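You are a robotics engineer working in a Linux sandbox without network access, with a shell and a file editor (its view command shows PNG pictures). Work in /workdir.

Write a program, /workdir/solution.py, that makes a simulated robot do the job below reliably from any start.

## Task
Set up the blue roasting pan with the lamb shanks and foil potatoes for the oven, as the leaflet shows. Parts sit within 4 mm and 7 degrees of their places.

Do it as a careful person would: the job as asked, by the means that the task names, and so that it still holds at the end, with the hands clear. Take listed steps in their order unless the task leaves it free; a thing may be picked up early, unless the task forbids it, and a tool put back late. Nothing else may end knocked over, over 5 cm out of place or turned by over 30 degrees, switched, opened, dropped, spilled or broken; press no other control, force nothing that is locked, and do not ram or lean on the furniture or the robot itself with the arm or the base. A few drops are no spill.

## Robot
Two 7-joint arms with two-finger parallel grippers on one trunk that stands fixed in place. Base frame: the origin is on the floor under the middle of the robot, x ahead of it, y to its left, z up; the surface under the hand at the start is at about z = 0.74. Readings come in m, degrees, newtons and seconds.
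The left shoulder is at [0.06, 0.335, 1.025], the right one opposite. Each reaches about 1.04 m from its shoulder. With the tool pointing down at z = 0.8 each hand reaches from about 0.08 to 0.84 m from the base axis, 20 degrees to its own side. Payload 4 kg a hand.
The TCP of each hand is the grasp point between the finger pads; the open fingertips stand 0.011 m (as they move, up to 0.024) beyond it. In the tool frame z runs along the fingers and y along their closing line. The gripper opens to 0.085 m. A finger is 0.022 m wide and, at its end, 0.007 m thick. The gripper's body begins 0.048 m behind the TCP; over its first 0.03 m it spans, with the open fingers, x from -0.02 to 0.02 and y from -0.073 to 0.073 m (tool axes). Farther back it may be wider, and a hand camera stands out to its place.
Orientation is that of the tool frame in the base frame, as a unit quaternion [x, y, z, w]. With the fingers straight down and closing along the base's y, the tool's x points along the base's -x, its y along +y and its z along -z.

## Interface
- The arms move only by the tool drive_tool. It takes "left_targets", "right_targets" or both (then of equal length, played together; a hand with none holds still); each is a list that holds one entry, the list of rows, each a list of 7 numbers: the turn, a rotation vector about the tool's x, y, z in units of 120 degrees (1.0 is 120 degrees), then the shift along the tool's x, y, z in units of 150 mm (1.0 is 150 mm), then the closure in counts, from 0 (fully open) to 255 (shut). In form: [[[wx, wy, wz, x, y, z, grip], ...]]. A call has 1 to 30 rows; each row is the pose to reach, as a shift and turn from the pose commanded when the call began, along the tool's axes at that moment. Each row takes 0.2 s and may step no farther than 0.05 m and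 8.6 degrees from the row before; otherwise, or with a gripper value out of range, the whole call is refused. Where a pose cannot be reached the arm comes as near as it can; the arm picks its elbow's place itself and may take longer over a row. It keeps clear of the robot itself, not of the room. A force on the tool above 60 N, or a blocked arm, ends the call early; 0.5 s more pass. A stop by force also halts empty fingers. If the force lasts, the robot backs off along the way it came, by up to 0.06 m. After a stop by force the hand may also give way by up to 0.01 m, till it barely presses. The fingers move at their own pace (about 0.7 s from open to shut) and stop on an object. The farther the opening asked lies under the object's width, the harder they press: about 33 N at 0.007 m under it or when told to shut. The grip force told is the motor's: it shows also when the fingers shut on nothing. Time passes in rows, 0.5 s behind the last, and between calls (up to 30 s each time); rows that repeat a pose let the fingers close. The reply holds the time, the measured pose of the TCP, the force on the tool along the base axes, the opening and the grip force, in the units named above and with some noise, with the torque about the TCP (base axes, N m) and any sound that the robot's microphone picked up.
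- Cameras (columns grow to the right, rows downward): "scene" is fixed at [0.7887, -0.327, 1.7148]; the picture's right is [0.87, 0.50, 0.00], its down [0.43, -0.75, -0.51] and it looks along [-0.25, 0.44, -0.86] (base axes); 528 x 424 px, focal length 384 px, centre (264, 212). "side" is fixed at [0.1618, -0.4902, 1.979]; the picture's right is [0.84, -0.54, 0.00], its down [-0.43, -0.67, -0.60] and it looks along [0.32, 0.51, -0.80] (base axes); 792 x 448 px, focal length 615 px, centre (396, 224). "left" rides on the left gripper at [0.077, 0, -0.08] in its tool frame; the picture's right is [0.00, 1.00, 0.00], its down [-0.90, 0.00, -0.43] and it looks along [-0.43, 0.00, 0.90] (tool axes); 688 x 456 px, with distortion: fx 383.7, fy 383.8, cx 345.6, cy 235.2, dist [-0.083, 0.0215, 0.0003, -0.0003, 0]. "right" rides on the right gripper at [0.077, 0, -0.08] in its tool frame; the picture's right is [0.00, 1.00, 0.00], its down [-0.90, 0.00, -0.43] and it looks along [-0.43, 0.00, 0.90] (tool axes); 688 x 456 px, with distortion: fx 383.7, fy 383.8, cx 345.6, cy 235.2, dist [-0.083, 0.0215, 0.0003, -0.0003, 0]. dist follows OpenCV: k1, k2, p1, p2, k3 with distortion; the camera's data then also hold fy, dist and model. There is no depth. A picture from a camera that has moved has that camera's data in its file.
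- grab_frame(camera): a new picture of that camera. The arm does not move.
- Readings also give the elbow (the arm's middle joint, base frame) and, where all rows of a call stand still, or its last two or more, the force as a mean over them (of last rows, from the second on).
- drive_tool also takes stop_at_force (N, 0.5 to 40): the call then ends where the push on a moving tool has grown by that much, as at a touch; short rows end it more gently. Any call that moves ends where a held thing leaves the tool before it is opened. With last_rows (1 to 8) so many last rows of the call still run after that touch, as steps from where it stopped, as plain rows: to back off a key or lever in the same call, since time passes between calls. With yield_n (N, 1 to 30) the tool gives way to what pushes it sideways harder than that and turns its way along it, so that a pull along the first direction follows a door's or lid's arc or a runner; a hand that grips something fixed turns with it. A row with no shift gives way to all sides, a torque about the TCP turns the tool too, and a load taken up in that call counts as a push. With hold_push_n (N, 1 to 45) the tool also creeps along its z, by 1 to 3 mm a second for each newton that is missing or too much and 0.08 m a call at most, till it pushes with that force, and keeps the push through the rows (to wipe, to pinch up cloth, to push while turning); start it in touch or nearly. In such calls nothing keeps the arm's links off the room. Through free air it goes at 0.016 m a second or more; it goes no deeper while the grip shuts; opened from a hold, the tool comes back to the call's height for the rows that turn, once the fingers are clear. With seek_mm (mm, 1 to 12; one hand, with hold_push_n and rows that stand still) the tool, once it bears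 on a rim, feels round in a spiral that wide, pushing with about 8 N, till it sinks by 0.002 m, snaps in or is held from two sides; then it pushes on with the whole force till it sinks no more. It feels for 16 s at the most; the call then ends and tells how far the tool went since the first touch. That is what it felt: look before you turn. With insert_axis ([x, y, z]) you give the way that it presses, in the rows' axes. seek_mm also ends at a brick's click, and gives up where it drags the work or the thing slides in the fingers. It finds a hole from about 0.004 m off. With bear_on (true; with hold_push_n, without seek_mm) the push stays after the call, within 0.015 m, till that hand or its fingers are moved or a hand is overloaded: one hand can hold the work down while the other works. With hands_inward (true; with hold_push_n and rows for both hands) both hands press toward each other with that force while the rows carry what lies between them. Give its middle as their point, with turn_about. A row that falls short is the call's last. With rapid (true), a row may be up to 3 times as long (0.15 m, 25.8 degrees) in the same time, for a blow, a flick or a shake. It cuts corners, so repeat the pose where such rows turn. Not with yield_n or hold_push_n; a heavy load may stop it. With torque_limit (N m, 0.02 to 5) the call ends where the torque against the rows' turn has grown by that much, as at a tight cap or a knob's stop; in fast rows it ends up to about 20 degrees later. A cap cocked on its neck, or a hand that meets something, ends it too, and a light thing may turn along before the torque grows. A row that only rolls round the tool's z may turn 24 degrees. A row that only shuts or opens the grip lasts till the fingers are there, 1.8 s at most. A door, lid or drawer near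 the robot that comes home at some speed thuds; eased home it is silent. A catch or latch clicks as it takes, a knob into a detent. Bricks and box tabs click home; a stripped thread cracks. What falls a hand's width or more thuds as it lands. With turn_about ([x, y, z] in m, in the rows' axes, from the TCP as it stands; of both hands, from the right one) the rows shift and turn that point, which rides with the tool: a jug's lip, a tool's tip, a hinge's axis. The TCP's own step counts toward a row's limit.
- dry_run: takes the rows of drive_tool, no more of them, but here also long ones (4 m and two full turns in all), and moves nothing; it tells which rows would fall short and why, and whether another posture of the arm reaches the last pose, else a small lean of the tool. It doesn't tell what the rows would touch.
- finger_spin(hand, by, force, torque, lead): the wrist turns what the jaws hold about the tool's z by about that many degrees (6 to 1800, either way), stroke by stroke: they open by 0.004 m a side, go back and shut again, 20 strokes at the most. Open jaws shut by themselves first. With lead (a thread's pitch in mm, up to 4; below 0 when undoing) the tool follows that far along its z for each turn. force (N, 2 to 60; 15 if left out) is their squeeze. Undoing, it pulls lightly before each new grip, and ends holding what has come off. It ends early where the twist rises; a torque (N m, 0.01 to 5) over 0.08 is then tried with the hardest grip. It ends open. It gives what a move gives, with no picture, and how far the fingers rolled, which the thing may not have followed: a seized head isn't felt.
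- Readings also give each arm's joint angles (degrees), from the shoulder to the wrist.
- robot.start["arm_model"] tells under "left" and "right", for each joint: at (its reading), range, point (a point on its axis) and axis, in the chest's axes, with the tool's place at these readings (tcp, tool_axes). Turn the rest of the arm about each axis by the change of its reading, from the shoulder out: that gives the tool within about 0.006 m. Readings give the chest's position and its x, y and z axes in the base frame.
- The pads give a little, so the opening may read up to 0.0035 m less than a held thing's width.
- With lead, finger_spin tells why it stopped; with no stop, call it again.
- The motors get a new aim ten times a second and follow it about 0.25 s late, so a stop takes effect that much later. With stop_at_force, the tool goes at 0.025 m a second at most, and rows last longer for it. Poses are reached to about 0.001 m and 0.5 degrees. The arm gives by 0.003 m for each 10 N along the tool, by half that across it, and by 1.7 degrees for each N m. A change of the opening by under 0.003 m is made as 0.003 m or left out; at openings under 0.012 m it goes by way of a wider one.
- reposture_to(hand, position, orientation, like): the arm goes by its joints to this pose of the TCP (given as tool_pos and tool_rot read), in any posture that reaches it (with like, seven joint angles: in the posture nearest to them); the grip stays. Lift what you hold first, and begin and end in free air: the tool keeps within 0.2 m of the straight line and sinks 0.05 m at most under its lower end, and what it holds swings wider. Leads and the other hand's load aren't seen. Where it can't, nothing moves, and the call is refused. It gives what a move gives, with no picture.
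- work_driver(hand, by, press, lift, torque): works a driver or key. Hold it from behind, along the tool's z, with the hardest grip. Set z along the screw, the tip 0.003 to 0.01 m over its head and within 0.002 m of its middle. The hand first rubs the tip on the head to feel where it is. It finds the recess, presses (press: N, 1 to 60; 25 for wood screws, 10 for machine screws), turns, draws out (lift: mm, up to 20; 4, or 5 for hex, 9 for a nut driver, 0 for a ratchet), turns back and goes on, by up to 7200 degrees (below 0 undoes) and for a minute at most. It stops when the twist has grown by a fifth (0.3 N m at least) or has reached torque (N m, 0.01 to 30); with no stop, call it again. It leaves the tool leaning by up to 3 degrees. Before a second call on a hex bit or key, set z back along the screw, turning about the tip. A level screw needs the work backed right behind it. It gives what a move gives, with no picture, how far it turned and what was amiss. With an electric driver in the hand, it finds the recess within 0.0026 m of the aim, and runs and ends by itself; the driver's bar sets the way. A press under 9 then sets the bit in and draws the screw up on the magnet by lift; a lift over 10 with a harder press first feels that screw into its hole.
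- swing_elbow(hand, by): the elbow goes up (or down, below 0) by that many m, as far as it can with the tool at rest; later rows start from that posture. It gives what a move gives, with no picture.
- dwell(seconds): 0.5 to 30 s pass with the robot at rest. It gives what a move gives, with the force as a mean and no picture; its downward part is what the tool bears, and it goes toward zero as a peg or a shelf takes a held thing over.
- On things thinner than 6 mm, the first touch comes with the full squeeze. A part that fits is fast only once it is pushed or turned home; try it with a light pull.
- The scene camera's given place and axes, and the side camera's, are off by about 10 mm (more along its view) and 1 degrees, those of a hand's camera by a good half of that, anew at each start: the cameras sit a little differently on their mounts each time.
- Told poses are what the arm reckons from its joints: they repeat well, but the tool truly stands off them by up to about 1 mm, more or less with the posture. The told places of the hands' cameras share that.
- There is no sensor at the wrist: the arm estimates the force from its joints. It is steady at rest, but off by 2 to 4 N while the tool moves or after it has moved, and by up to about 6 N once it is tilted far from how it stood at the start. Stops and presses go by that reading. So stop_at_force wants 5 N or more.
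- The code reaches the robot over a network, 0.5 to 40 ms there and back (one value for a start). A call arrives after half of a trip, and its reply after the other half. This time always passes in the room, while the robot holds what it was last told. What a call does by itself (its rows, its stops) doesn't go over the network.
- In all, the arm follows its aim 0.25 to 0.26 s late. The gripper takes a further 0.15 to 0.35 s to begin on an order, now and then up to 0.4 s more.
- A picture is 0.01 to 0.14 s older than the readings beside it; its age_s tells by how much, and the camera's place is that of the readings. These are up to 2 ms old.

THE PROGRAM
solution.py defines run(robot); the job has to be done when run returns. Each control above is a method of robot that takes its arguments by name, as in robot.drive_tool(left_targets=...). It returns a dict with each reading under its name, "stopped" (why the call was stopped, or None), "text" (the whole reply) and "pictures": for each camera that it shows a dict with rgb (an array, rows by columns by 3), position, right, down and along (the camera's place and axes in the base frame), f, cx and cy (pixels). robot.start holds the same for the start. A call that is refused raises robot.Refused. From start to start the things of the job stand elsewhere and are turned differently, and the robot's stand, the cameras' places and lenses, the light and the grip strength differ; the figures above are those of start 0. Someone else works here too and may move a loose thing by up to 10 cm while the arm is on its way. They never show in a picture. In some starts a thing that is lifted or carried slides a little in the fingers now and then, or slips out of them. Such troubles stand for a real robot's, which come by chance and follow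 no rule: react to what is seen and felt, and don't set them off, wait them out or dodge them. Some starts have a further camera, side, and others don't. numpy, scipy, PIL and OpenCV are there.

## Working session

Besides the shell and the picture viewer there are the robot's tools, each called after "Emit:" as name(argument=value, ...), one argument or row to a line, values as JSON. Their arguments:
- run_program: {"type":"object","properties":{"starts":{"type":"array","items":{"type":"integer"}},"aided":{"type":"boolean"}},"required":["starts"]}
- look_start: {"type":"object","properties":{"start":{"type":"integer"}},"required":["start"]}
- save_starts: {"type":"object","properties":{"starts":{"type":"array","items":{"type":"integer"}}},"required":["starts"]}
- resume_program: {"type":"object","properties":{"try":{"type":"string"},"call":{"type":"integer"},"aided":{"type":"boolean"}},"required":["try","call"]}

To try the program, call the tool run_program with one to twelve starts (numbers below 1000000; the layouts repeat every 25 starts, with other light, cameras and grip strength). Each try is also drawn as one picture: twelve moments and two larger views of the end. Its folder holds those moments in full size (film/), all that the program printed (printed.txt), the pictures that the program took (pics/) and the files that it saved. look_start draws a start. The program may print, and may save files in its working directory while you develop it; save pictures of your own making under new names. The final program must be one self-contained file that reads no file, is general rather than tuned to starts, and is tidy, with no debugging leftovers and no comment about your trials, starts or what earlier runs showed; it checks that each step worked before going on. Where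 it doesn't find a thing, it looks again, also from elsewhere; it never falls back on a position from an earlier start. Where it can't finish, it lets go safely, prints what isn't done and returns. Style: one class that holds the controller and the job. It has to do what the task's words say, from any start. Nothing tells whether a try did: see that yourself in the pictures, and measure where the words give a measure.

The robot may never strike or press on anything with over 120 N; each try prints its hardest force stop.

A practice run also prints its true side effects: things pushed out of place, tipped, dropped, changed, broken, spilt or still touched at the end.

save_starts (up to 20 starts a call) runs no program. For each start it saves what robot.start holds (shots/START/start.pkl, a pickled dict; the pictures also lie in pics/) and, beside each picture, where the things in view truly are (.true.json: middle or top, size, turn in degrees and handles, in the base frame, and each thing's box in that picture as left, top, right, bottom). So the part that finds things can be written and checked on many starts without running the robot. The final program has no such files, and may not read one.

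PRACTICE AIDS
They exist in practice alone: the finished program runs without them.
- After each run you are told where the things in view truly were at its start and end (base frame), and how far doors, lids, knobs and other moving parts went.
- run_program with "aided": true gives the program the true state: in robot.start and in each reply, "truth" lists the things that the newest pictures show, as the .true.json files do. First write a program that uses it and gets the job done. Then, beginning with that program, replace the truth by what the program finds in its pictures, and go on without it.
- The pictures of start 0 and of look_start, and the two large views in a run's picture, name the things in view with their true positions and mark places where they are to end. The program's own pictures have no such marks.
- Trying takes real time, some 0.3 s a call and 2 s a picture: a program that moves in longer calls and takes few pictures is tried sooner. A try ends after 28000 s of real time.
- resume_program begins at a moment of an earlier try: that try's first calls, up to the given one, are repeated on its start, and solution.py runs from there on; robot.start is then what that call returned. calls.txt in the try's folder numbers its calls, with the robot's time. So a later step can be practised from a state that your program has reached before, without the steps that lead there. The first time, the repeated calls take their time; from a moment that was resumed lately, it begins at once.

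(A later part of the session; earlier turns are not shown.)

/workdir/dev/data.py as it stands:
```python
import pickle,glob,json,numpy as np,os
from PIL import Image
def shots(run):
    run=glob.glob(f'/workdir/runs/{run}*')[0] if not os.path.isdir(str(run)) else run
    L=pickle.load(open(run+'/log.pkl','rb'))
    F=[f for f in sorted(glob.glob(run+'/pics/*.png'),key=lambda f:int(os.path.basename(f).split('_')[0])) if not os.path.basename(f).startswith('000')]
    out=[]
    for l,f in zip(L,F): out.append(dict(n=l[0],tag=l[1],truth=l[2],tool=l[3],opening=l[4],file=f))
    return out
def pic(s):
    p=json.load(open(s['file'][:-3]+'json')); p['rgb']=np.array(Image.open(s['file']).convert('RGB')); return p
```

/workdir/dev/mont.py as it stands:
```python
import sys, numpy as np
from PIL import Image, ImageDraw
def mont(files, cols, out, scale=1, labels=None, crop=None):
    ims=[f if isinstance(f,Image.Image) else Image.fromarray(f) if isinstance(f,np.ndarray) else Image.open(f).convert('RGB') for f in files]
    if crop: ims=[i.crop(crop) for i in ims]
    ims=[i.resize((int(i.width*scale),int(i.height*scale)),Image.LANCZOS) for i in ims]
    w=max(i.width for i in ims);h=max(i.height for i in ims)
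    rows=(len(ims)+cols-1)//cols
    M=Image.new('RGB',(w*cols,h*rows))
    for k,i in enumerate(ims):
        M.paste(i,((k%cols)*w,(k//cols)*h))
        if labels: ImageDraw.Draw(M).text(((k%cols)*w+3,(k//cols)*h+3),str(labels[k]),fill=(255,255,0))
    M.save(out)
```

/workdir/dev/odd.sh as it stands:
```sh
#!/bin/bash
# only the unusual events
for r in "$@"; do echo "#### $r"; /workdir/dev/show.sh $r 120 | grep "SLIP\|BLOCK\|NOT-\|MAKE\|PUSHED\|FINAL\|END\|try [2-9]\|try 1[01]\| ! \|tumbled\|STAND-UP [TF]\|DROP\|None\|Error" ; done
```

```bash
cd /workdir; cat src/p2_shapes.py
```

```text
# ---------------------------------------------------------------- shapes

def finger_solids(opening):
    half, tip = opening / 2 / MM, fingertip(opening) / MM
    pad = [(0, 0), (7.5, 0), (12.5, 6), (13.4, 10), (13.4, 38), (0, 38)]
    link = [(half + 3, tip - 38), (half + 14, tip - 30), (half + 33, tip - 42), (half + 33, tip - 50),
            (70, -78), (70, -90), (5, -90), (5, -70)]
    solids = []
    for side in (-1, 1):
        solids.append(solid([(x, side * (half + y), tip - z) for x in (-11, 11) for y, z in pad]))
        solids.append(solid([(x, side * y, z) for x in (-19, 19) for y, z in link]))
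    return solids


HAND_BODY = (placed(frame(pitch=90), [lathe([(75, 40), (90, 47), (360, 47)], sides=12)])
             + [box((-53, 0), (-30, 30), (-116, -80)), box((0, 100), (-16, 16), (-110, -76)),
                box((0, 85), (-46, 46), (-165, -130))])


@functools.cache
def hand_points(opening):
    fingers = finger_solids(opening)
    return np.vstack([surface(fingers[::2], 3 * MM), surface(fingers[1::2], 7 * MM), surface(HAND_BODY, 18 * MM)])


def crowding(poses, opening, solids, leeway):
    """A cost that rises as the hand nears the solids, and is infinite where it would enter them by over the leeway."""
    least = np.inf
    for pose in poses:
        least = min(least, gap(apply(pose, hand_points(opening)), solids, 0.015))
        if least < -leeway:
            return np.inf
    return 60 * math.exp(-least / (2.5 * MM))


def roomiest(pose, grip, solids, leeway):
    """The least crowding with which the open fingers get to a pose or away from it, and their opening for that."""
    return min((crowding(approach(pose), opening, solids, leeway), opening) for opening in grip.openings)


def rounded_rectangle(half_x, half_y, radius, zs):
    angles = np.radians(np.arange(0, 91, 22.5))
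    return solid([(sx * (half_x - radius + radius * math.cos(a)), sy * (half_y - radius + radius * math.sin(a)), z)
                  for sx in (-1, 1) for sy in (-1, 1) for a in angles for z in zs])


PAN_LINING = rounded_rectangle(95.5, 139.5, 3, (-0.1, 0))
PAN_WALLS = ([box((103 * s, 107 * s), (-150, 150), (-5, 47)) for s in (-1, 1)]
             + [box((-107, 107), (146 * s, 150 * s), (-5, 47)) for s in (-1, 1)])


def lid(xs, ys, z):
    return box(xs, ys, (z - 0.1, z))


TEETH = ((-58, -44), (-22, 22), (44, 58))
POTATO = lathe([(40 * math.cos(a), 0.1 + 26 * math.sin(a) ** 0.85) for a in np.linspace(0, math.pi, 17)], 24 / 26)
MEAT = lathe([(-80.5, 12), (-79, 23), (-75, 27), (-67, 29), (-54, 29.5), (-31, 29), (-14, 26.5), (1, 21.3), (30, 9.8)])
BONE = [lathe([(23, 8.6), (65, 8.6)]), lathe([(51, 6), (72, 13.2), (76, 13.2), (78.5, 9)])]
KNOB = placed(frame(pitch=-90), [lathe([(20, 8.7), (28, 8.7)]), lathe([(-24, 5), (20, 5)])])


def spread_over(xs, ys):
    return np.array(list(itertools.product(xs, ys)), float) * MM


def at_height(points, height):
    return np.c_[points, np.full(len(points), height)]


def bar_stencil(half_x, half_y, margin):
    """Points within a rectangle, beside it and beyond its ends."""
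    xs, ys = np.linspace(3 - half_x, half_x - 3, 13), np.linspace(2.5 - half_y, half_y - 2.5, 5)
    beside = [side * (half_y + margin * k) for side in (-1, 1) for k in (1, 2, 3)]
    return Record(twofold=True, zones=[(1, spread_over(xs, ys)), (-1.2, spread_over(xs, beside)),
                                       (-0.4, spread_over([-half_x - margin, half_x + margin], ys))])


def round_stencil(profile, margin, twofold):
    """Points within an outline that is given by (x, half width) pairs, and round it."""
    xs = np.linspace(profile[0][0], profile[-1][0], 13)
    halves = np.interp(xs, *zip(*profile))
    inside = [(x, half * share) for x, half in zip(xs, halves) for share in (-1, -0.5, 0, 0.5, 1)]
    around = [(x, side * (half + margin)) for x, half in zip(xs, halves) for side in (-1, 1)]
    around += [(x, y) for x in (xs[0] - margin, xs[-1] + margin) for y in (-12, -6, 0, 6, 12)]
    return Record(twofold=twofold, zones=[(1, np.array(inside) * MM), (-1, np.array(around) * MM)])


def ring_of(half_x, half_y):
    along = np.linspace(-0.9, 0.9, 9)
    return np.vstack([spread_over(along * half_x, [-half_y, half_y]), spread_over([-half_x, half_x], along * half_y)])


def grips(point, width, depth, openings, rolls=(0,), turns=(0,), pitches=PITCHES, cost=0, drop=0):
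    """Ways to hold a thing at a point, as poses of the tool in its frame, with the fingertips so deep beyond.

    With a drop, the thing is let go that far above its place, where the fingers have more room.
    """
    reach_in = DOWN @ frame([0, 0, depth * MM - fingertip(width * MM)])
    return [Record(pose=frame(np.array(point) * MM, turn) @ frame(roll=roll) @ frame(pitch=pitch) @ reach_in,
                   point=point, width=width * MM, openings=[opening * MM for opening in openings], drop=drop * MM,
                   cost=cost + 0.8 * abs(roll) + 0.4 * abs(pitch))
            for turn, roll, pitch in itertools.product(turns, rolls, pitches)]


def on_its_side(roll, height, solids, half_length, foot):
    """How a thin part lies when it has fallen over. Its foot is given by its half width, bottom and top.

    Fingertips that press on the upper edge of the foot and draw it down in an arc stand the part up again.
    """
    half, bottom, top = foot
    pivot, lip, peak = apply(frame(roll=roll), [[0, -half, bottom], [0, half, top], [0, half, bottom]])
    angles = np.radians(np.linspace(heading((lip - pivot)[1:]), 20, 16))
    arc = norm(lip - pivot) * MM * np.c_[0 * angles, np.cos(angles), np.sin(np.minimum(angles, math.pi / 2))]
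    presses = [grip for x in (0, -25, 25)
               for grip in grips((x, lip[1] + 8.5, peak[2]), 30, -3, (30,), turns=(90, -90), pitches=(0,), cost=abs(x))]
    for press in presses:
        press.pose = frame(roll=-roll) @ press.pose
    return Record(roll=roll, height=height * MM, level=(height + 1) * MM, edges=solids,
                  stencil=bar_stencil(half_length, 21.5, 4), arc=arc - arc[0], presses=presses)


def foot_grips(foot, xs):
    """Ways to pinch the upper edge of the foot of a part that lies on its side."""
    half, bottom, top = foot
    return [grip for x in xs for turn in (0, 180)
            for grip in grips((x, half, (bottom + top) / 2), top - bottom, half - 3.3, (22, 14), (turn - 90,), (turn,),
                              cost=abs(x) - 60)]


DIVIDER = [box((-101, 101), (-1.3, 1.3), (-22, 22)), box((-80, 80), (-8, 8), (-22, -20))]
DIVIDER_FOOT = (8, -22, -20)
REST = ([box((-58, 58), (-12, 12), (-21, -16)), box((-58, 58), (-1.5, 1.5), (-21, -3))]
        + [box(xs, (-1.5, 1.5), (-3, 21)) for xs in TEETH])
REST_FOOT = (12, -21, -16)
SHANK_ROLLS = (0, 10, -10, 20, -20, 25, -25, 30)
PINCH_ROLLS = (0, 5, -5, 10, -10, 15, -15, 20, -20)
KNOB_GRIPS = grips((0, 0, 20), 17.6, 12, (40, 26), turns=range(-90, 90, 15), pitches=range(0, -46, -5))
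FAR_KNOB_GRIPS = grips((0, 0, 20), 17.6, 12, (40, 26), turns=range(-90, 90, 15), pitches=range(-40, -71, -5))
BONE_GRIPS = grips((41, 0, 0), 17, 7, (34, 26), (0, 20, -20, 30, -30, 40, -40), (0, 180), (0, -15, 15, -30, 30))


def oval(half_x, half_y, count):
    return np.array([towards(angle)[:2] for angle in np.arange(count) * 360 / count]) * [half_x * MM, half_y * MM]


RIM_STENCIL = Record(twofold=True, zones=[(0.7, oval(20, 8, 12)), (-1, oval(37, 23, 24)), (0.7, oval(44, 29, 24))])
PAN_FRAME = at_height(ring_of(14.5, 60.5) + [46 * MM, 76 * MM], 4 * MM)
BLUE_RIM = np.array([1.5, 0, -1.5])
DARK_RIM = np.array([-0.6, -0.6, -0.6])

# edges: the solids whose outlines show; height: of the middle; level: of the stencil; spread, tumbled: how far
# the pose may be off (mm, degrees) if it lies flat and if not; match: the least agreement of a true outline;
# fitted: whether its seat holds it in place; side: how it lies if it can fall over; grips: ways to carry it;
# pinches: ways to slide it home within the pan; drags: ways to draw it over the top where it cannot be lifted.
KINDS = {
    "rack": Record(
        solids=[box((-97, 97), (-67, 67), (-28, -18))] + KNOB, edges=[lid((-97, 97), (-67, 67), -16), KNOB[0]],
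        height=28 * MM, colour="grey", level=12 * MM, stencil=bar_stencil(95, 65, 6),
        spread=(5, 5, 2, 4, 0, 0), tumbled=(8, 8, 14, 4, 10, 10), match=0.74, fitted=True, side=None,
        grips=KNOB_GRIPS, pinches=KNOB_GRIPS, drags=FAR_KNOB_GRIPS),
    "shank": Record(
        solids=[MEAT] + BONE, edges=[MEAT] + BONE, height=29 * MM, colour="meat", level=33 * MM,
        stencil=round_stencil([(-75, 20), (-32, 24), (0, 17), (24, 7)], 12, False),
        spread=(5, 5, 5, 5, 2, 0), tumbled=(8, 8, 12, 6, 12, 0), match=0.48, fitted=False, side=None,
        grips=grips((-24, 0, 0), 56, 4, (74, 60), SHANK_ROLLS, (0, 180))
        + grips((-14, 0, 0), 55, 3.5, (72, 58), SHANK_ROLLS, (0, 180), cost=10)
        + grips((-24, 0, 0), 56, 4, (74, 60), (0,), (0, 180), cost=70, drop=15)
        + grips((-14, 0, 0), 55, 3.5, (72, 58), (0, 10, -10), (0, 180), cost=90, drop=15)
        + grips((-4, 0, 0), 52, 1, (56,), SHANK_ROLLS, (0, 180), cost=120),
        pinches=[grip for x, width in ((-4, 52), (4, 46), (12, 41))
                 for grip in grips((x, 0, 0), width, 1, (width + 12, width + 5), PINCH_ROLLS, (0, 180), cost=x + 4)],
        drags=BONE_GRIPS),
    "potato": Record(
        solids=[POTATO], edges=[POTATO], height=24 * MM, colour="grey", level=30 * MM,
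        stencil=round_stencil([(-31, 5), (-22, 14), (0, 18), (22, 14), (31, 5)], 11, True),
        spread=(4, 4, 3, 5, 0, 0), tumbled=(5, 5, 10, 8, 10, 0), match=0.45, fitted=False, side=None,
        grips=grips((0, 0, 0), 51, 6, (68, 54), (0, 10, -10, 20, -20, 21.5, -21.5))
        + grips((0, 0, 0), 51, 3.5, (60, 54), PINCH_ROLLS, cost=80)
        + grips((0, 0, 0), 79, 3, (85,), (0, 5, -5, 10, -10), (90,), cost=140),
        pinches=grips((0, 0, 0), 51, 0, (60, 54), PINCH_ROLLS)
        + grips((0, 0, 0), 79, 2, (85,), (0, 5, -5), (90,), cost=40),
        drags=()),
    "rest": Record(
        solids=REST, edges=[lid((-58, 58), (-12.1, 12.1), -15)] + [lid(xs, (-1.3, 1.3), 21) for xs in TEETH],
        height=21 * MM, colour="grey", level=5 * MM, stencil=bar_stencil(58, 12, 4),
        spread=(5, 5, 2, 5, 0, 0), tumbled=(6, 6, 12, 5, 12, 14), match=0.62, fitted=True,
        side=on_its_side(105.8, 7.2, REST, 58, REST_FOOT),
        grips=grips((0, 0, 0), 3.5, -1, (20, 13)) + foot_grips(REST_FOOT, (0, -30, 30)), pinches=(), drags=()),
    "divider": Record(
        solids=DIVIDER, edges=[lid((-101, 101), (-1.2, 1.2), 22), lid((-80, 80), (-8, 8), -20)],
        height=22 * MM, colour="grey", level=2 * MM, stencil=bar_stencil(80, 8, 4),
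        spread=(5, 5, 2, 4, 0, 0), tumbled=(6, 6, 14, 4, 10, 14), match=0.68, fitted=True,
        side=on_its_side(99, 4.75, DIVIDER, 101, DIVIDER_FOOT),
        grips=[grip for x in (0, -35, 35) for grip in grips((x, 0, 0), 2.8, 6, (20, 13), cost=abs(x))]
        + foot_grips(DIVIDER_FOOT, (0, -35, 35)), pinches=(), drags=()),
}

# The leaflet's steps in their order: a kind, its place over the middle of the pan's floor (mm), its yaw.
SEATS = [("divider", (0, 0, 22), 0), ("rest", (46, 76, 21), 90), ("rack", (0, -77, 28), 0),
         ("shank", (0, 109, 29), 0), ("shank", (0, 43, 29), 0),
         ("potato", (48, -110, 28), 0), ("potato", (-48, -110, 28), 0),
         ("potato", (48, -44, 28), 0), ("potato", (-48, -44, 28), 0)]


def solids_of(parts):
    return [piece for part in parts for piece in placed(part.pose, KINDS[part.kind].solids)]


def posture_of(kind, pose):
    """Upright or on its side, whichever is nearer."""
    return kind.side if kind.side and tilt(pose) > 50 else kind


def resting_roll(kind, pose):
    return 0 if posture_of(kind, pose) is kind else math.copysign(kind.side.roll, pose[2, 1])


def resting(kind, pose, floor):
    """The pose in which a thing comes to lie on a level floor at this height."""
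    height = floor + posture_of(kind, pose).height
    return frame([*pose[:2, 3], height], heading(pose[:3, 0]), 0, resting_roll(kind, pose))


def askew(kind, pose):
    """How far a thing is from lying flat."""
    return between(pose[2, :3], resting(kind, pose, 0)[2, :3])


def steadied(kind, pose):
    """The pose set flat, unless it is clearly askew."""
    return pose if askew(kind, pose) > 4 else moved_to(resting(kind, pose, 0), pose[:3, 3])
```

```bash
cd /workdir; cat src/p3_vision.py src/p4_maps.py; cat dev/trace.py
```

```text
# ---------------------------------------------------------------- pictures

def develop(shot, tool, opening):
    """A picture of the hand camera, with what is needed to measure in it."""
    told = np.eye(4)
    told[:3, :3] = Rotation.from_matrix(np.array([shot["right"], shot["down"], shot["along"]]).T).as_matrix()
    told[:3, 3] = apply(tool, LENS)
    return Record(rgb=cv2.GaussianBlur(np.asarray(shot["rgb"], np.float32), (0, 0), 0.9), told=told, pose=told,
                  focal=np.array([shot["f"], shot.get("fy", shot["f"])]), centre=np.array([shot["cx"], shot["cy"]]),
                  dist=np.array(shot.get("dist", np.zeros(5)), float), fingers=placed(tool, finger_solids(opening)))


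def pixels(picture, points):
    """Where points given in the camera's frame lie in the picture."""
    flat = np.clip(points[:, :2] / np.maximum(points[:, 2:], 1e-3), -1.5, 1.5)
    k1, k2, p1, p2, k3 = picture.dist
    x, y = flat.T
    r = x * x + y * y
    gain = 1 + r * (k1 + r * (k2 + r * k3))
    bent = np.c_[x * gain + 2 * p1 * x * y + p2 * (r + 2 * x * x), y * gain + p1 * (r + 2 * y * y) + 2 * p2 * x * y]
    return bent * picture.focal + picture.centre


def within(picture, spots, border=4):
    height, width = picture.rgb.shape[:2]
    return ((spots >= border) & (spots <= [width - 1 - border, height - 1 - border])).all(axis=-1)


def covered(picture, points, blockers=(), swell=3 * MM):
    """Which of the points lie behind the blockers or, with a margin of the swell, behind the fingers."""
    eye = picture.pose[:3, 3]
    return hidden(points, eye, picture.fingers, swell) | hidden(points, eye, blockers)


def shows(picture, point, border=25):
    spot = pixels(picture, apply(inverse(picture.pose), point[None]))
    return within(picture, spot, border)[0] and not covered(picture, point[None])[0]


def sample(image, spots):
    spots = spots.astype(np.float32)
    return cv2.remap(image, spots[..., 0], spots[..., 1], cv2.INTER_LINEAR, borderMode=cv2.BORDER_REPLICATE)


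def outline(piece, to_camera, spacing):
    """Evenly spaced points on a solid's outline as the camera sees it, and the way the outline runs there."""
    seen = apply(to_camera, piece.corners)
    flat = seen[:, :2] / np.maximum(seen[:, 2:], 1e-3)
    ring = cv2.convexHull(flat.astype(np.float32), returnPoints=False).ravel()
    ring = np.append(ring, ring[0])
    lengths = norm(np.diff(flat[ring], axis=0), axis=1) * seen[ring[1:], 2].clip(0.02)
    ends = np.r_[0, np.cumsum(lengths)]
    count = max(4, int(ends[-1] / spacing))
    marks = (np.arange(count) + 0.5) * ends[-1] / count
    sides = np.searchsorted(ends, marks) - 1
    runs = np.diff(piece.corners[ring], axis=0)[sides]
    points = piece.corners[ring[sides]] + runs * ((marks - ends[sides]) / lengths[sides])[:, None]
    return points, runs / norm(runs, axis=1, keepdims=True)


def edges_across(picture, spots, normals, reach, cue, count=6):
    """The strongest edges along each outward normal: their offsets in pixels and their weights from 0 to 1.

    A cue tells how the colour inside differs from that outside; without one any change counts.
    """
    offsets = np.arange(-reach - 2, reach + 3.0)
    line = spots[:, None] + offsets[:, None] * normals[:, None]
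    aside = (normals[:, ::-1] * [1, -1])[:, None]
    strip = sum(sample(picture.rgb, line + aside * step) for step in (-2, 0, 2)) / 3
    change, level = strip[:, 2:] - strip[:, :-2], (strip[:, 2:] + strip[:, :-2]) / 2
    brightness = norm(level, axis=2) + 1e-6
    shading = (change * level).sum(axis=2) / brightness
    size = np.sqrt(shading ** 2 + 9 * np.maximum((change ** 2).sum(axis=2) - shading ** 2, 0))
    if cue is not None:
        size = np.maximum(-change @ cue, 0)
    before, here, after = size[:, :-2], size[:, 1:-1], size[:, 2:]
    contrast = (here / (brightness[:, 1:-1] + 40)) ** 2
    weights = np.where((here > before) & (here >= after), contrast / (contrast + 0.08 ** 2), 0)
    spot = offsets[2:-2] + (0.5 * (before - after) / np.minimum(before - 2 * here + after, -1e-6)).clip(-1, 1)
    best = np.argsort(-weights, axis=1)[:, :count]
    return np.take_along_axis(spot, best, 1), np.take_along_axis(weights, best, 1)


def fit_outline(pictures, pieces, solids, to_camera, spread, reaches, blockers=(), swell=3 * MM, cue=None, rim=False):
    """Finds the unknowns that lay the outlines of the pieces on the edges in the pictures.

    to_camera(unknowns, picture) leads from the thing's frame to the camera's, spread is how far each
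    unknown may be off, and reaches are the search widths of the passes in pixels. With rim, edges that lie
    in front of the thing's own solids are left out. The result holds the unknowns, how well the edges
    agree (0 to 1) and the share of the outline that was in view.
    """
    spread = np.asarray(spread, float)
    free = np.flatnonzero(spread)
    random = np.random.default_rng(0)
    scaled = np.zeros(len(free))
    result = Record(unknowns=0 * spread, match=0.0, share=0.0)

    def unknowns(values):
        full = np.zeros(len(spread))
        full[free] = values * spread[free]
        return full

    for reach in reaches:
        slopes, offsets, weights, total = [], [], [], 0
        for picture in pictures:
            view = to_camera(unknowns(scaled), picture)
            points, runs = map(np.vstack, zip(*(outline(piece, view, 4 * MM) for piece in pieces)))
            lens = inverse(view)[:3, 3]
            showing = ~hidden(points + 0.3 * rim * (points - lens), lens, solids)
            total += showing.sum()
            spots = pixels(picture, apply(view, points))
            showing &= within(picture, spots) & ~covered(picture, apply(picture.pose @ view, points), blockers, swell)
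            if not showing.any():
                continue
            points, runs, spots = points[showing], runs[showing], spots[showing]
            along = pixels(picture, apply(view, points + runs * MM)) - spots
            normals = along[:, ::-1] * [1, -1] / (norm(along, axis=1, keepdims=True) + 1e-9)
            moves = [pixels(picture, apply(to_camera(unknowns(scaled + step), picture), points)) - spots
                     for step in 0.01 * np.eye(len(free))]
            slopes.append(100 * np.einsum("knd,nd->nk", moves, normals))
            found = edges_across(picture, spots, normals, reach, cue)
            offsets.append(found[0])
            weights.append(found[1])
        if sum(map(len, slopes)) < 12:
            return Record(unknowns=0 * spread, match=0.0, share=0.0)
        slopes, offsets, weights = np.vstack(slopes), np.vstack(offsets), np.vstack(weights)
        leverage = np.sqrt(np.einsum("nk,kl,nl->n", slopes, inverse(slopes.T @ slopes + np.eye(len(free))), slopes))
        votes = leverage / leverage.sum()

        def agreement(steps, width):
            misses = offsets.astype(np.float32) - (steps @ slopes.T).astype(np.float32)[..., None]
            return weights.astype(np.float32) * np.exp(-0.5 * np.minimum((misses / width) ** 2, 30))

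        def merit(steps, width):
            return agreement(steps, width).max(axis=-1) @ votes - 0.004 * ((scaled + steps) ** 2).sum(axis=-1)

        def settle(step, widths):
            for width in widths:
                pull = agreement(step, width)
                hold = pull.max(axis=1) / 4
                aim = (pull * offsets).sum(axis=1) / (pull.sum(axis=1) + 1e-9)
                step = np.linalg.solve(slopes.T * hold @ slopes + np.eye(len(free)), slopes.T @ (hold * aim) - scaled)
            return step

        stiffness = np.eye(len(free)) + slopes.T @ slopes / len(slopes) / (0.3 * reach) ** 2 * len(free)
        scatter = np.linalg.cholesky(inverse(stiffness))
        step = np.zeros(len(free))
        for size in (1.2, 0.5, 0.2):
            steps = step + size * np.r_[np.zeros((1, len(free))), random.normal(size=(400, len(free)))] @ scatter.T
            step = steps[np.argmax(merit(steps, max(1.2, 0.1 * size * reach)))]
        step = max(settle(step, np.geomspace(2, 1, 6)), settle(0 * step, np.geomspace(reach / 2, 1, 14)),
                   key=lambda step: merit(step, 1.5))
        scaled = scaled + step
        result = Record(unknowns=unknowns(scaled), match=agreement(step, 1.5).max(axis=1) @ votes,
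                        share=len(slopes) / max(total, 1))
    return result


# ---------------------------------------------------------------- colour maps

def tones(rgb):
    """Lightness, warmth and greenness, as logarithms so that light and colour cast only shift them."""
    red, green, blue = np.moveaxis(np.log(rgb + 10), -1, 0)
    return np.stack([(red + green + blue) / 3, red - blue, green - (red + blue) / 2], axis=-1)


def ramp(values, none, full):
    return np.clip((values - none) / (full - none), 0, 1)


def likeness(colour, tone):
    """How much tones, taken relative to the wooden top, are of the named colour (0 to 1)."""
    light, warm, green = np.moveaxis(tone, -1, 0)
    if colour == "blue":
        return ramp(warm, -0.58, -0.72)
    if colour == "grey":
        return ramp(warm, -0.28, -0.39) * ramp(warm, -0.72, -0.6) * ramp(light, -1.0, -0.7)
    if colour == "meat":
        pink = ramp(green, -0.06, -0.11) * ramp(green, -0.27, -0.21)
        return pink * ramp(warm, -0.36, -0.24) * ramp(light, -0.15, -0.35)
    if colour == "bright":
        return ramp(light, -1.0, 0.7)
    if colour == "red":
        return ramp(green, -0.2, -0.26) * ramp(warm, -0.3, -0.1)
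    return ramp(warm, -0.22, -0.14) * ramp(np.abs(green), 0.08, 0.05)


def tones_at(picture, points, blockers=()):
    """The tones at points of the room, NaN where the picture does not show them."""
    spots = pixels(picture, apply(inverse(picture.pose), points))
    shown = np.flatnonzero(within(picture, spots))
    shown = shown[~covered(picture, points[shown], blockers)]
    result = np.full((len(points), 3), np.nan, np.float32)
    columns, rows = spots[shown].round().astype(int).T
    result[shown] = tones(picture.rgb[rows, columns])
    return result


def known_mean(values, axis=None, least=0.0):
    """The mean of the values that are not NaN; NaN where no more than the share `least` of them is known."""
    known = np.isfinite(values)
    mean = np.where(known, values, 0).sum(axis=axis) / np.maximum(known.sum(axis=axis), 1)
    return np.where(known.mean(axis=axis) > least, mean, np.nan)


def colour_map(pictures, wood, colour, area, height, blockers=()):
    """A plan of a level area (x from, x to, y from, y to): how much each cell is of a colour."""
    xs, ys = np.arange(area[0], area[1], CELL), np.arange(area[2], area[3], CELL)
    points = np.stack(np.broadcast_arrays(xs[:, None], ys, height), axis=-1).reshape(-1, 3)
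    views = [likeness(colour, tones_at(picture, points, blockers) - wood) for picture in pictures]
    cells = (known_mean(np.array(views), axis=0) + np.fmax.reduce(views)) / 2
    return Record(xs=xs, ys=ys, height=height, cells=cells.reshape(len(xs), len(ys)))


def best_matches(plan, stencil, count):
    """The poses at which the plan is most nearly filled inside a stencil and empty round it, with their scores."""
    border = 120
    cells = np.pad(plan.cells, border, constant_values=np.nan)
    width = 2 * int(norm(stencil.zones[0][1], axis=1).min() / CELL) + 1
    near = cv2.dilate((plan.cells > 0.5).astype(np.uint8), np.ones((width, width), np.uint8))
    places = 2 * np.argwhere(near[::2, ::2])
    if not len(places):
        return []
    index = (places + border) @ [cells.shape[1], 1]
    yaws = np.arange(0, 180 if stencil.twofold else 360, 5)
    scores = np.zeros((len(yaws), len(places)))
    for row, yaw in zip(scores, yaws):
        for weight, points in stencil.zones:
            offsets = (points @ frame(yaw=yaw)[:2, :2].T / CELL).round().astype(int) @ [cells.shape[1], 1]
            row += weight * np.nan_to_num(known_mean(cells.ravel()[index[:, None] + offsets], 1, 0.4), nan=0.4)
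    best, scores, found = scores.argmax(axis=0), scores.max(axis=0), []
    while len(found) < count and scores.max() > 0.25:
        k = scores.argmax()
        found.append((frame([plan.xs[places[k, 0]], plan.ys[places[k, 1]], plan.height], yaws[best[k]]), scores[k]))
        scores[norm(places - places[k], axis=1) * CELL < 0.035] = 0
    return found


def pan_in(plan):
    """The rough pose of the pan in a plan of what is blue, or None if the largest patch has not its size."""
    blue = cv2.morphologyEx((plan.cells > 0.5).astype(np.uint8), cv2.MORPH_CLOSE, np.ones((5, 5), np.uint8))
    patches = cv2.findContours(blue, cv2.RETR_EXTERNAL, cv2.CHAIN_APPROX_NONE)[0]
    if not patches:
        return None
    corners = cv2.boxPoints(cv2.minAreaRect(max(patches, key=len)))[:, ::-1] * CELL + [plan.xs[0], plan.ys[0]]
    short, long = sorted(np.diff(corners[:3], axis=0), key=norm)
    if abs(norm(short) - 0.21) > 0.03 or abs(norm(long) - 0.34) > 0.04:
        return None
    return frame([*corners.mean(axis=0), TABLE + PAN_FLOOR], wrap(heading(short), 180))


def colour_share(picture, wood, kind, pose, blockers):
    """How much of the upper face of a thing at this pose has the colour that it should have."""
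    posture = posture_of(kind, pose)
    face = at_height(posture.stencil.zones[0][1], posture.level - posture.height)
    points = apply(pose @ frame(roll=-resting_roll(kind, pose)), face)
    if posture is kind and kind.side:
        blockers = blockers + placed(pose, kind.solids)
    return known_mean(likeness(kind.colour, tones_at(picture, points, blockers) - wood))


def end_of_top(pictures, wood, start, angle, width, length):
    """How far from a point the top ends, along a strip that runs at this angle."""
    steps = np.arange(0, length, CELL)
    across = np.linspace(-width / 2, width / 2, 41)[:, None] * towards(angle + 90)
    points = (start + steps[:, None, None] * towards(angle) + across).reshape(-1, 3)
    views = [tones_at(picture, points) - wood for picture in pictures]
    top = np.fmax.reduce([likeness(colour, view) for view in views for colour in ("wood", "red")])
    shares = np.nan_to_num(top).reshape(len(steps), -1).mean(axis=1)
    falls = [shares[k - 10:k].mean() - 2 * shares[k:k + 15].mean() for k in range(10, len(steps) - 1)]
    return steps[9 + np.argmax(falls)]


def fit_foil(picture, wood, pose):
    """The pose of a potato outside the pan, or None.

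    Foil mirrors the top at its rim, so the outline hardly shows; the bright grey core within it does.
    """
    cells = spread_over(range(-50, 51), range(-34, 35))
    for halves in ((50, 34), (47, 31), (44, 28), (44, 28)):
        window = cells[norm(cells / halves, axis=1) < MM]
        light, warm, _ = np.nan_to_num(tones_at(picture, apply(pose, at_height(window, 8 * MM))) - wood).T
        core = ramp(warm, -0.15, -0.3) * (light > -0.8) + 1e-6
        middle = core @ window / core.sum()
        (xx, xy), (_, yy) = (window - middle).T * core @ (window - middle) / core.sum()
        pose = nudged(pose, [*middle, 0, heading([xx - yy, 2 * xy]) / 2, 0, 0])
    shaped = 1700 < core.sum() < 3000 and 2.1 < xx / yy < 4.5 and norm(middle) < MM
    return pose if shaped and core @ light / core.sum() > -0.2 else None


# ======================= DEV ONLY =======================
import pickle as _pk, time as _time
np.set_printoptions(precision=1, suppress=True, linewidth=200)
_f = open('dev.txt', 'w')
_NAMES={'pan divider':('divider',90),'bone rest':('rest',0),'potato rack':('rack',90),'lamb shank':('shank',0),'foil-wrapped potato':('potato',0),'blue roasting pan':('pan',90)}
def log(*a): _f.write(' '.join(map(str, a)) + '\n'); _f.flush()
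class Spy:
    def __init__(s, robot): s.r = robot; s.start = robot.start; s.Refused = robot.Refused; s.n = 0; s.truth = robot.start.get('truth'); s.t = 0; s.hook = None; s.pics = []
    def __getattr__(s, name):
        def call(**k):
            o = getattr(s.r, name)(**k); s.n += 1; s.truth = o.get('truth', s.truth); s.t = o.get('time_s', s.t)
            if s.hook: s.hook(name)
            for l in o['text'].split('\n'):
                if not l.startswith(('time_s','left_','right_','chest','left joints','right joints','taken','stops so')) and l.strip(): log('      !', s.n, l[:190])
            return o
        return call
class Dev(RoastingJob):
    def true(s, kind, pose):
        L = [(frame(t['centre'], t['yaw'] + _NAMES[t['name']][1]), t) for t in (s.robot.truth or []) if _NAMES.get(t['name'], 'x')[0] == kind]
        if not L or pose is None: return ''
        T, t = min(L, key=lambda a: norm((a[0] - pose)[:3, 3])); D = inverse(levelled(pose)) @ T
        return 'TRUE-off %s %.0f tilt %s' % (D[:3, 3] * 1000, wrap(heading(D[:3, 0]), 360 if kind == 'shank' else 180), t['tilt'])
    def at(s, pose):
        return 'None' if pose is None else '%s %.1f%s' % ((pose - s.pan)[:3, 3] * 1000, heading(pose[:3, 0]), ' T%.0f' % tilt(pose) if 2 < tilt(pose) < 120 else '')
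    def name(s, part): return '%s%d' % (part.kind, [p is part for p in s.parts].index(True))
    def L(s, *a): log('%3d t=%.0f' % (s.robot.n, s.robot.t), *a)
    def snap(s):
        p = super().snap(); s.robot.pics.append((s.robot.n, sys._getframe(1).f_code.co_name + '/' + sys._getframe(2).f_code.co_name, s.robot.truth, s.tool(), s.reply['left_opening']))
        _pk.dump(s.robot.pics, open('log.pkl', 'wb')); return p
    def calibrate(s):
        super().calibrate(); s.L('pan', s.pan[:2, 3] * 1000, round(heading(s.pan[:3, 0]), 2), s.true('pan', s.pan), 'mount', s.mount[:3, 3] * 1000); _pk.dump((s.mount, s.pan, s.wood), open('cal.pkl', 'wb'))
    def survey(s):
        super().survey(); s.dump('survey'); s.L('top', round(s.top.front - s.pan[0, 3], 3), round(s.top.left - s.pan[1, 3], 3), [(p.kind, s.at(p.pose)) for p in s.parts])
    def measure(s, part, guess, pictures, tumbled=False, level=False):
        r = super().measure(part, guess, pictures, tumbled, level); c = sys._getframe(1).f_code.co_name
        if c in ('<genexpr>', '<listcomp>', 'measure_tumbled'): pass
        elif c != 'attempt': s.L('   ', c, s.name(part), len(pictures), s.at(r[0]), 'm%.2f' % r[1], s.true(part.kind, r[0]))
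        else: s._m.append((r[1], r[0]))
        return r
    def recognise(s, part, pictures, area, certainty, *a):
        s._m = []; r = super().recognise(part, pictures, area, certainty, *a)
        m = [x for x, p in s._m if p is r]; o = [x for x, p in s._m if r is None or apart(p, r) > 0.008]
        s.L('    see', s.name(part), len(pictures), certainty, s.at(r), 'm%.2f other %.2f' % (max(m + [0]), max(o + [0])), s.true(part.kind, r)); return r
    def take(s, part, plan):
        z = plan.grip.pose[:3, 2]
        s.L('take', s.name(part), 'c%.0f d%.0f x%d w%.0f o%.0f r%.0f (%d,%d)' % (plan.cost, plan.grip.drop * 1000, plan.grip.point[0], plan.grip.width * 1000, plan.opening * 1000, plan.release * 1000, round(math.degrees(math.asin(z[0]))), round(math.degrees(math.asin(z[1])))), '->', s.at(plan.place @ inverse(plan.hold)))
        r = super().take(part, plan); s.L('  took' if r else '  NOT-TAKEN', s.reply['left_opening'], s.true(part.kind, s.tool() @ inverse(plan.hold))); return r
    def carry(s, part, plan, place):
        r = super().carry(part, plan, place); s.L('  carried' if r else '  SLIPPED', s.reply['left_opening'], s.at(s.tool()), s.true(part.kind, s.tool() @ inverse(plan.hold))); return r
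    def lower(s, part, plan, place, drop=0):
        r = super().lower(part, plan, place, drop); s.L('  lowered' if r else '  BLOCKED', (s.tool() - place)[:3, 3] * 1000, s.reply['left_force'], s.reply['left_opening'], s.true(part.kind, place @ inverse(plan.hold))); return r
    def book(s, part):
        super().book(part); seat = s.seat_of(part)
        if seat: s.L('SEATED', s.name(part), seat.place, (inverse(seat.pose) @ part.pose)[:3, 3] * 1000, s.true(part.kind, seat.pose))
    def measure_tumbled(s, part, *a):
        r = super().measure_tumbled(part, *a); s.L('  tumbled', s.name(part), s.at(r), s.true(part.kind, r)); return r
    def stand_up(s, part):
        s.L('STAND-UP?', s.name(part), s.at(part.pose)); r = super().stand_up(part); s.L('STAND-UP', r, s.at(part.pose), s.true(part.kind, part.pose)); return r
    def let_go(s, part, plan, opening):
        super().let_go(part, plan, opening); s.L('  released', s.reply['left_opening'], s.true(part.kind, plan.place @ inverse(plan.hold)))
    def watch(s, name):
        for t in s.robot.truth or []:
            if t['name'] not in _NAMES or s.pan is None: continue
            for seat in s.seats:
                if seat.kind == _NAMES[t['name']][0] and norm(seat.pose[:2, 3] - t['centre'][:2]) < 0.012 and seat.part:
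                    c = np.array(t['centre']); old = getattr(seat, 'c', c); seat.c = c
                    if norm(c - old) > 0.0012: s.L('      PUSHED', seat.kind, seat.place, (c - old) * 1000, name, sys._getframe(3).f_code.co_name, sys._getframe(4).f_code.co_name, sys._getframe(5).f_code.co_name)
    def dump(s, tag):
        _pk.dump(dict(pan=s.pan, top=s.top, room=s.room, bare=s.bare, wood=s.wood, mount=s.mount, parts=[(p.kind, p.pose) for p in s.parts], seats=[None if t.part is None else [p is t.part for p in s.parts].index(True) for t in s.seats]), open('state_%s.pkl' % tag, 'wb'))
    def final(s):
        out = []
        pan = [t for t in s.robot.start.get('truth', []) + (s.robot.truth or []) if t['name'] == 'blue roasting pan']
        for seat in s.seats:
            if pan and hasattr(seat, 'c'): out.append('%s(%.0f,%.0f)' % (seat.kind[:3], *((seat.c[:2] - pan[-1]['centre'][:2]) * 1000 - seat.place[:2])))
        log('FINAL', *out)
    def make_way(s, part, seat): s.L('MAKE-WAY', s.name(part)); s.dump(s.robot.n); return super().make_way(part, seat)
    def work_on(s, seat):
        s.rounds = getattr(s, 'rounds', 0) + 1
        if s.rounds > 45 or _time.process_time() > 400: raise Stuck('watchdog')
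        s.L('== seat', seat.kind, seat.place, 'try', seat.tries + 1, 'cpu %.0f' % _time.process_time()); super().work_on(seat)
import sys
def run(robot):
    job = Dev(Spy(robot)); job.robot.hook = job.watch; job.run(); job.final(); log('END t', job.robot.t, 'calls', job.robot.n, 'pics', len(job.robot.pics), 'open', len(job.open_seats()), 'tries', [s.tries for s in job.seats])
```

```bash
cd /workdir; ls runs | tail -14; cat dev/o2.sh dev/t_v.py dev/t_state.py dev/t_plan.py dev/sub.py; d=$(ls -d runs/026*308*); cat $d/dev.txt | cut -c1-170 | head -80
```

```text
025_start311
025_start324
026_start305
026_start306
026_start308
026_start309
026_start312
026_start314
026_start316
026_start317
026_start319
026_start320
026_start322
026_start323
#!/bin/bash
cd /workdir; dev/odd.sh $(cd runs; ls -d $1_*) | grep -v "held thing left\|== seat\|first touch" | sed 's/SLIPPED.*/SLIP/; s/ drive_tool.*//' | cut -c1-125 | awk '/^####/{printf "\n%s",$2; next} /^FINAL|^END/{printf "\n   %s",$0; next} {printf " |%s",$0}'; echo
from lib import *
run=sys.argv[1]; ns=list(map(int,sys.argv[4:])); sh=S(run)
sel=[s for s in sh if s['n'] in ns]
mont([pic(s)['rgb'] for s in sel],int(sys.argv[2]),'../view/a.png',float(sys.argv[3]),labels=['%d %s'%(s['n'],s['tag']) for s in sel])
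print([s['n'] for s in sh][:60])
from lib import *
exec(open('/workdir/src/p5_job.py').read())
from t_plan import desc
def load(f):
    d=pickle.load(open(f,'rb')); J=RoastingJob(Record(start={}))
    for k in ('pan','top','room','bare','wood','mount'): setattr(J,k,d[k])
    for p,(k,T) in zip(J.parts,d['parts']): p.pose=T
    for s,i in zip(J.seats,d['seats']): s.pose=J.pan@frame(np.array(s.place)*MM,s.yaw); s.part=None if i is None else J.parts[i]
    return J
if __name__=='__main__':
    for f in sorted(glob.glob('/workdir/runs/014_*/state_survey.pkl')):
        J=load(f); t=time.time()
        print(f[14:25],[(p.kind[:3],[tuple(((s-J.pan)[:2,3]*1000).round().astype(int).tolist()) for s in J.bare_spots(p)][:1]) for p in J.parts if p.kind!='potato' or p is J.parts[3]],round(time.time()-t,1))
from lib import *
exec(open('/workdir/src/p5_job.py').read())
import json
sys.path.insert(0,'/workdir/dev'); from layouts import things
def world(i):
    T=things(i); J=RoastingJob(Record(start={}))
    b=[t for t in T if t['name']=='blue roasting pan']
    if not b: return None
    J.pan=frame([*b[0]['centre'][:2],0.745]); x,y=J.pan[:2,3]
    for s in J.seats: s.pose=J.pan@frame(np.array(s.place)*MM,s.yaw)
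    left=y+.406; back=x+.152; J.top=Record(right=y-.56,front=x-.462,left=left,area=(x-.456,1.06,y-.62,left))
    J.room[1:]=placed(J.pan,PAN_WALLS)+[box((0,1500),(left/MM+13,left/MM+300),(700,2000)),solid([(back/MM+dx,side/MM,TABLE/MM+dz) for side in (y-.215,left) for dx,dz in ((-4,0),(136,270),(220,0))])]
    xs,ys=np.arange(x-.456,1.06,CELL),np.arange(y-.62,left,CELL); J.bare=Record(xs=xs,ys=ys,cells=np.ones((len(xs),len(ys))))
    J.bare.cells[:,ys<y-.45]=0; J.bare.cells[np.ix_(abs(xs-x)<.11,abs(ys-y)<.17)]=0
    for t in T:
        if t['name'] in NAMES and NAMES[t['name']][0]!='pan':
            k,a=NAMES[t['name']]; L=[p for p in J.parts if p.kind==k and p.pose is None]
            if L: L[0].pose=frame(t['centre'],t['yaw']+a)
    return J
def desc(J,pl,part):
    h=pl.grip.pose; z=h[:3,2]
    return "d%.0f "%(pl.grip.drop*1000)+'c%.0f x%d w%.0f o%.0f r%.0f (%d,%d)'%(pl.cost,pl.grip.point[0],pl.grip.width*1000,pl.opening*1000,pl.release*1000,round(math.degrees(math.asin(z[0]))),round(math.degrees(math.asin(z[1]))))
if __name__=='__main__':
  for i in map(int,sys.argv[1:]):
    J=world(i)
    if J is None: print(i,'no pan'); continue
    o=[]; t0=time.time()
    for s in J.seats:
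        loose=sorted([p for p in J.parts if p.kind==s.kind and p.pose is not None and not J.seat_of(p)],key=lambda p:-p.pose[1,3])
        if not loose:
            p=[p for p in J.parts if p.kind==s.kind and p.pose is None][0]; p.pose=s.pose; s.part=p; o.append('-'); continue
        p=J.easiest(loose,s); pl=J.plan_into(p,s)
        if not pl:
            o.append('!%s wall %.0f yaw %.0f'%(s.kind,(J.top.left-p.pose[1,3])*1000,heading(p.pose[:3,0])))
            a=J.plan(p,J.bare_spots(p)); o.append('aside '+(desc(J,a,p)+' yaw %.0f'%heading(a.goal[:3,0]) if a else 'none'))
            if a: p.pose=a.goal; c=J.plan_into(p,s); o.append('then '+(desc(J,c,p) if c else 'none'))
            b=J.plan(p,[shifted(p.pose,[0,-.07,0])],BONE_GRIPS) if s.kind=='shank' else None; o.append('bone '+(desc(J,b,p) if b else 'none'))
        elif len(sys.argv)<4 or pl.cost>135: o.append(s.kind[:3]+' '+desc(J,pl,p))
        p.pose=s.pose; s.part=p
    print(i,' | '.join(o),'%.0fs'%(time.time()-t0))
def sub(p,*pairs):
    p='/workdir/src/'+[f for f in __import__('os').listdir('/workdir/src') if f.startswith(p)][0] if '/' not in p else p
    s=open(p).read()
    for a,b in pairs:
        if isinstance(a,tuple):
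            i=s.index(a[0]); j=s.index(a[1],i); s=s[:i]+b+s[j:]
        else:
            assert a in s,a
            s=s.replace(a,b)
    open(p,'w').write(s)
 13 t=29 pan [679.8 416.5] 0.47 TRUE-off [ 0.2 -1.5 21. ] -0 tilt 0 mount [-5.  -7.1 -8.2]
 25 t=44     see rack0 11 0.72 [ 184.3 -282.5   24.6] 168.7 m0.87 other 0.45 TRUE-off [-0.3  2.  -1.6] -1 tilt 0
 25 t=44     see shank1 11 0.72 [-16.6 352.8  30.2] 21.9 m0.77 other 0.73 TRUE-off [-0.1 -2.4  3.8] 0 tilt 0
 25 t=44     see shank2 11 0.72 [ 12.6 236.1  33.8] -2.8 m0.73 other 0.31 TRUE-off [ 1.7 -1.4  0.2] -0 tilt 0
 25 t=44     see potato3 11 0.72 [ -15.7 -282.8   19. ] 101.1 m0.90 other 0.90 TRUE-off [-2.6  0.6  0. ] -0 tilt 0
 25 t=44     see potato4 11 0.72 [-204.4  -27.2   19. ] 128.3 m0.90 other 0.90 TRUE-off [0.  0.4 0. ] -2 tilt 0
 25 t=44     see potato5 11 0.72 [-241.1 -182.7   19. ] 40.9 m0.90 other 0.90 TRUE-off [ 0.5 -1.4  0. ] -3 tilt 0
 25 t=44     see potato6 11 0.72 [-111.6 -375.1   19. ] 150.7 m0.90 other 0.00 TRUE-off [0.4 1.7 0. ] -3 tilt 0
 25 t=44     see rest7 11 0.72 [-224.5  312.8   14.1] 119.4 m0.76 other 0.34 TRUE-off [-1.9 -0.9  1.9] -0 tilt 0
 25 t=44     see divider8 11 0.72 None m0.00 other 0.46 
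 37 t=69     see divider8 6 0.72 [ 276.9 -274.9   17. ] 70.9 T23 m0.57 other 0.48 TRUE-off [216.8 629.1  -0. ] 88 tilt 0
 39 t=73     see divider8 1 1.0 None m0.00 other 0.70 
 39 t=73     see divider8 1 0.72 None m0.00 other 0.70 
 39 t=73     see divider8 6 0.72 [ 276.9 -274.9   17. ] 70.9 T23 m0.57 other 0.48 TRUE-off [216.8 629.1  -0. ] 88 tilt 0
 41 t=78     see divider8 1 1.0 None m0.00 other 0.66 
 41 t=78     see divider8 1 0.72 None m0.00 other 0.66 
 53 t=97     see divider8 6 0.72 None m0.00 other 0.38 
 53 t=97     see divider8 6 0.72 None m0.00 other 0.38 
FINAL
END t 102.6 calls 54 pics 25 open 9 tries [0, 0, 0, 0, 0, 0, 0, 0, 0]
```

```bash
cd /workdir/dev; cat t_surv.py; python3 t_v.py 026_start308 3 0.75 15 17 19 21 23 25
```

```text
from t_state import *
run=sys.argv[1]; kind=sys.argv[2]
J=load('/workdir/runs/%s/state_survey.pkl'%run)
sh=S(run); pics=[P(s,J.mount) for s in sh[:10]]
part=[p for p in J.parts if p.kind==kind][0]
T=[truths(s,kind) for s in sh[:10] if truths(s,kind)][0][0][0]; print('true',(T-J.pan)[:3,3]*1000,heading(T[:3,0]))
part.pose=None
for seed,score in J.seeds(part,pics,J.top.area,None):
    print((seed-J.pan)[:3,3]*1000,round(heading(seed[:3,0])),round(tilt(seed)),round(score,2))
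for k,p in enumerate(pics):
    if shows(p,T[:3,3]): print(k,round(apart(p.pose,T),3),J.measure(part,T,[p])[1],colour_share(p,J.wood,KINDS[kind],T,J.obstacles(part)[1:]))
plan=colour_map(pics,J.wood,'grey',J.top.area,TABLE+KINDS[kind].level,J.obstacles(part)[1:])
im=(np.nan_to_num(plan.cells,nan=0.3)[::-1,::-1]*255).astype(np.uint8)
im=cv2.cvtColor(im,cv2.COLOR_GRAY2RGB); im=cv2.resize(im,(688,456))
mont([im,pic(sh[7])['rgb']],2,'../view/a.png',1.0)
[4, 6, 8, 11, 13, 15, 17, 19, 21, 23, 25, 27, 29, 31, 33, 35, 37, 39, 41, 43, 45, 47, 49, 51, 53]
```

View /workdir/view/a.png

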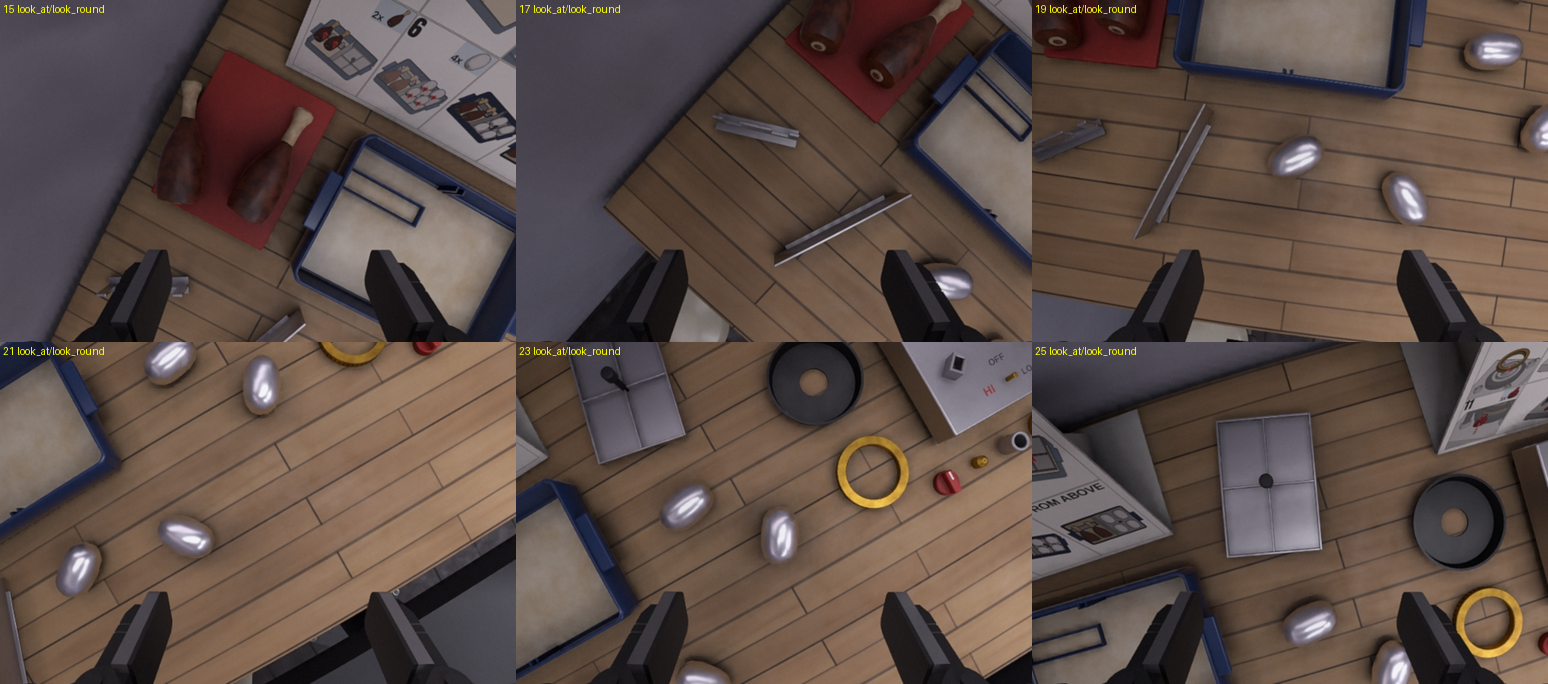

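```bash
cd /workdir/dev; cat lib.py | head -60; sed -i 's/sh\[:10\]/sh[:11]/g; s/P(s,J.mount) for s in sh\[:11\]/P(s,J.mount) for s in sh[:11]/' t_surv.py; python3 t_surv.py 026_start308 divider; cat t_surv2.py
```

```text
import sys,glob,pickle,time
sys.path.insert(0,'/workdir/dev')
for _f in sorted(glob.glob('/workdir/src/p[1-4]_*.py')): exec(compile(open(_f).read(),_f,'exec'))
from data import shots,pic
from mont import mont
np.set_printoptions(precision=2,suppress=True,linewidth=200)
RUNS=['007_start4']+['008_start%d'%i for i in (1,2,3,7,10,13,14,15,21,22)]
NAMES={'pan divider':('divider',90),'bone rest':('rest',0),'potato rack':('rack',90),'lamb shank':('shank',0),'foil-wrapped potato':('potato',0),'blue roasting pan':('pan',90)}
def S(run): return shots('/workdir/runs/'+run)
def P(s,mount=np.eye(4)):
    p=develop(pic(s),s['tool'],s['opening']); p.pose=p.told@mount; p.s=s; return p
def truths(s,kind): return [(frame(t['centre'],t['yaw']+NAMES[t['name']][1]),t) for t in s['truth'] if NAMES.get(t['name'],'x')[0]==kind]
def overlay(p,T,pieces,solids=(),im=None,col=(0,255,0),sp=0.003,k=2):
    if im is None: im=cv2.resize(np.clip(pic(p.s)['rgb']*1.2,0,255).astype(np.uint8),None,fx=k,fy=k,interpolation=cv2.INTER_CUBIC)
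    V=inverse(p.pose)@T
    for pc in pieces:
        pts,_=outline(pc,V,sp); pts=pts[~hidden(pts,inverse(V)[:3,3],solids)]
        for u in pixels(p,apply(V,pts)):
            if abs(u).max()<5000: cv2.circle(im,tuple(int(round(v)) for v in (u*k+(k-1)/2)),1,col,-1)
    return im
from t_state import *
import os
for run in sorted(os.listdir('/workdir/runs')):
    if not any(run.startswith(a) for a in sys.argv[1:]): continue
    J=load('/workdir/runs/%s/state_survey.pkl'%run); J.top.right=J.pan[1,3]-.56
    sh=[s for s in S(run) if s['n']<=22 and 'locate' not in s['tag']]; pics=[P(s,J.mount) for s in sh]
    for p in J.parts: p.pose=None
    o=[]
    for p in J.parts:
        p.pose=J.recognise(p,pics,J.top.area,LIKELY)
        e=999 if p.pose is None else min(apart(T,p.pose) for s in sh for T,t in truths(s,p.kind))*1000
        if e>8: o.append((p.kind,round(e)))
    print(run,o)Traceback (most recent call last):
  File "/workdir/dev/t_surv.py", line 3, in <module>
    J=load('/workdir/runs/%s/state_survey.pkl'%run)
  File "/workdir/dev/t_state.py", line 5, in load
    d=pickle.load(open(f,'rb')); J=RoastingJob(Record(start={}))
                  ~~~~^^^^^^^^
FileNotFoundError: [Errno 2] No such file or directory: '/workdir/runs/026_start308/state_survey.pkl'
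```

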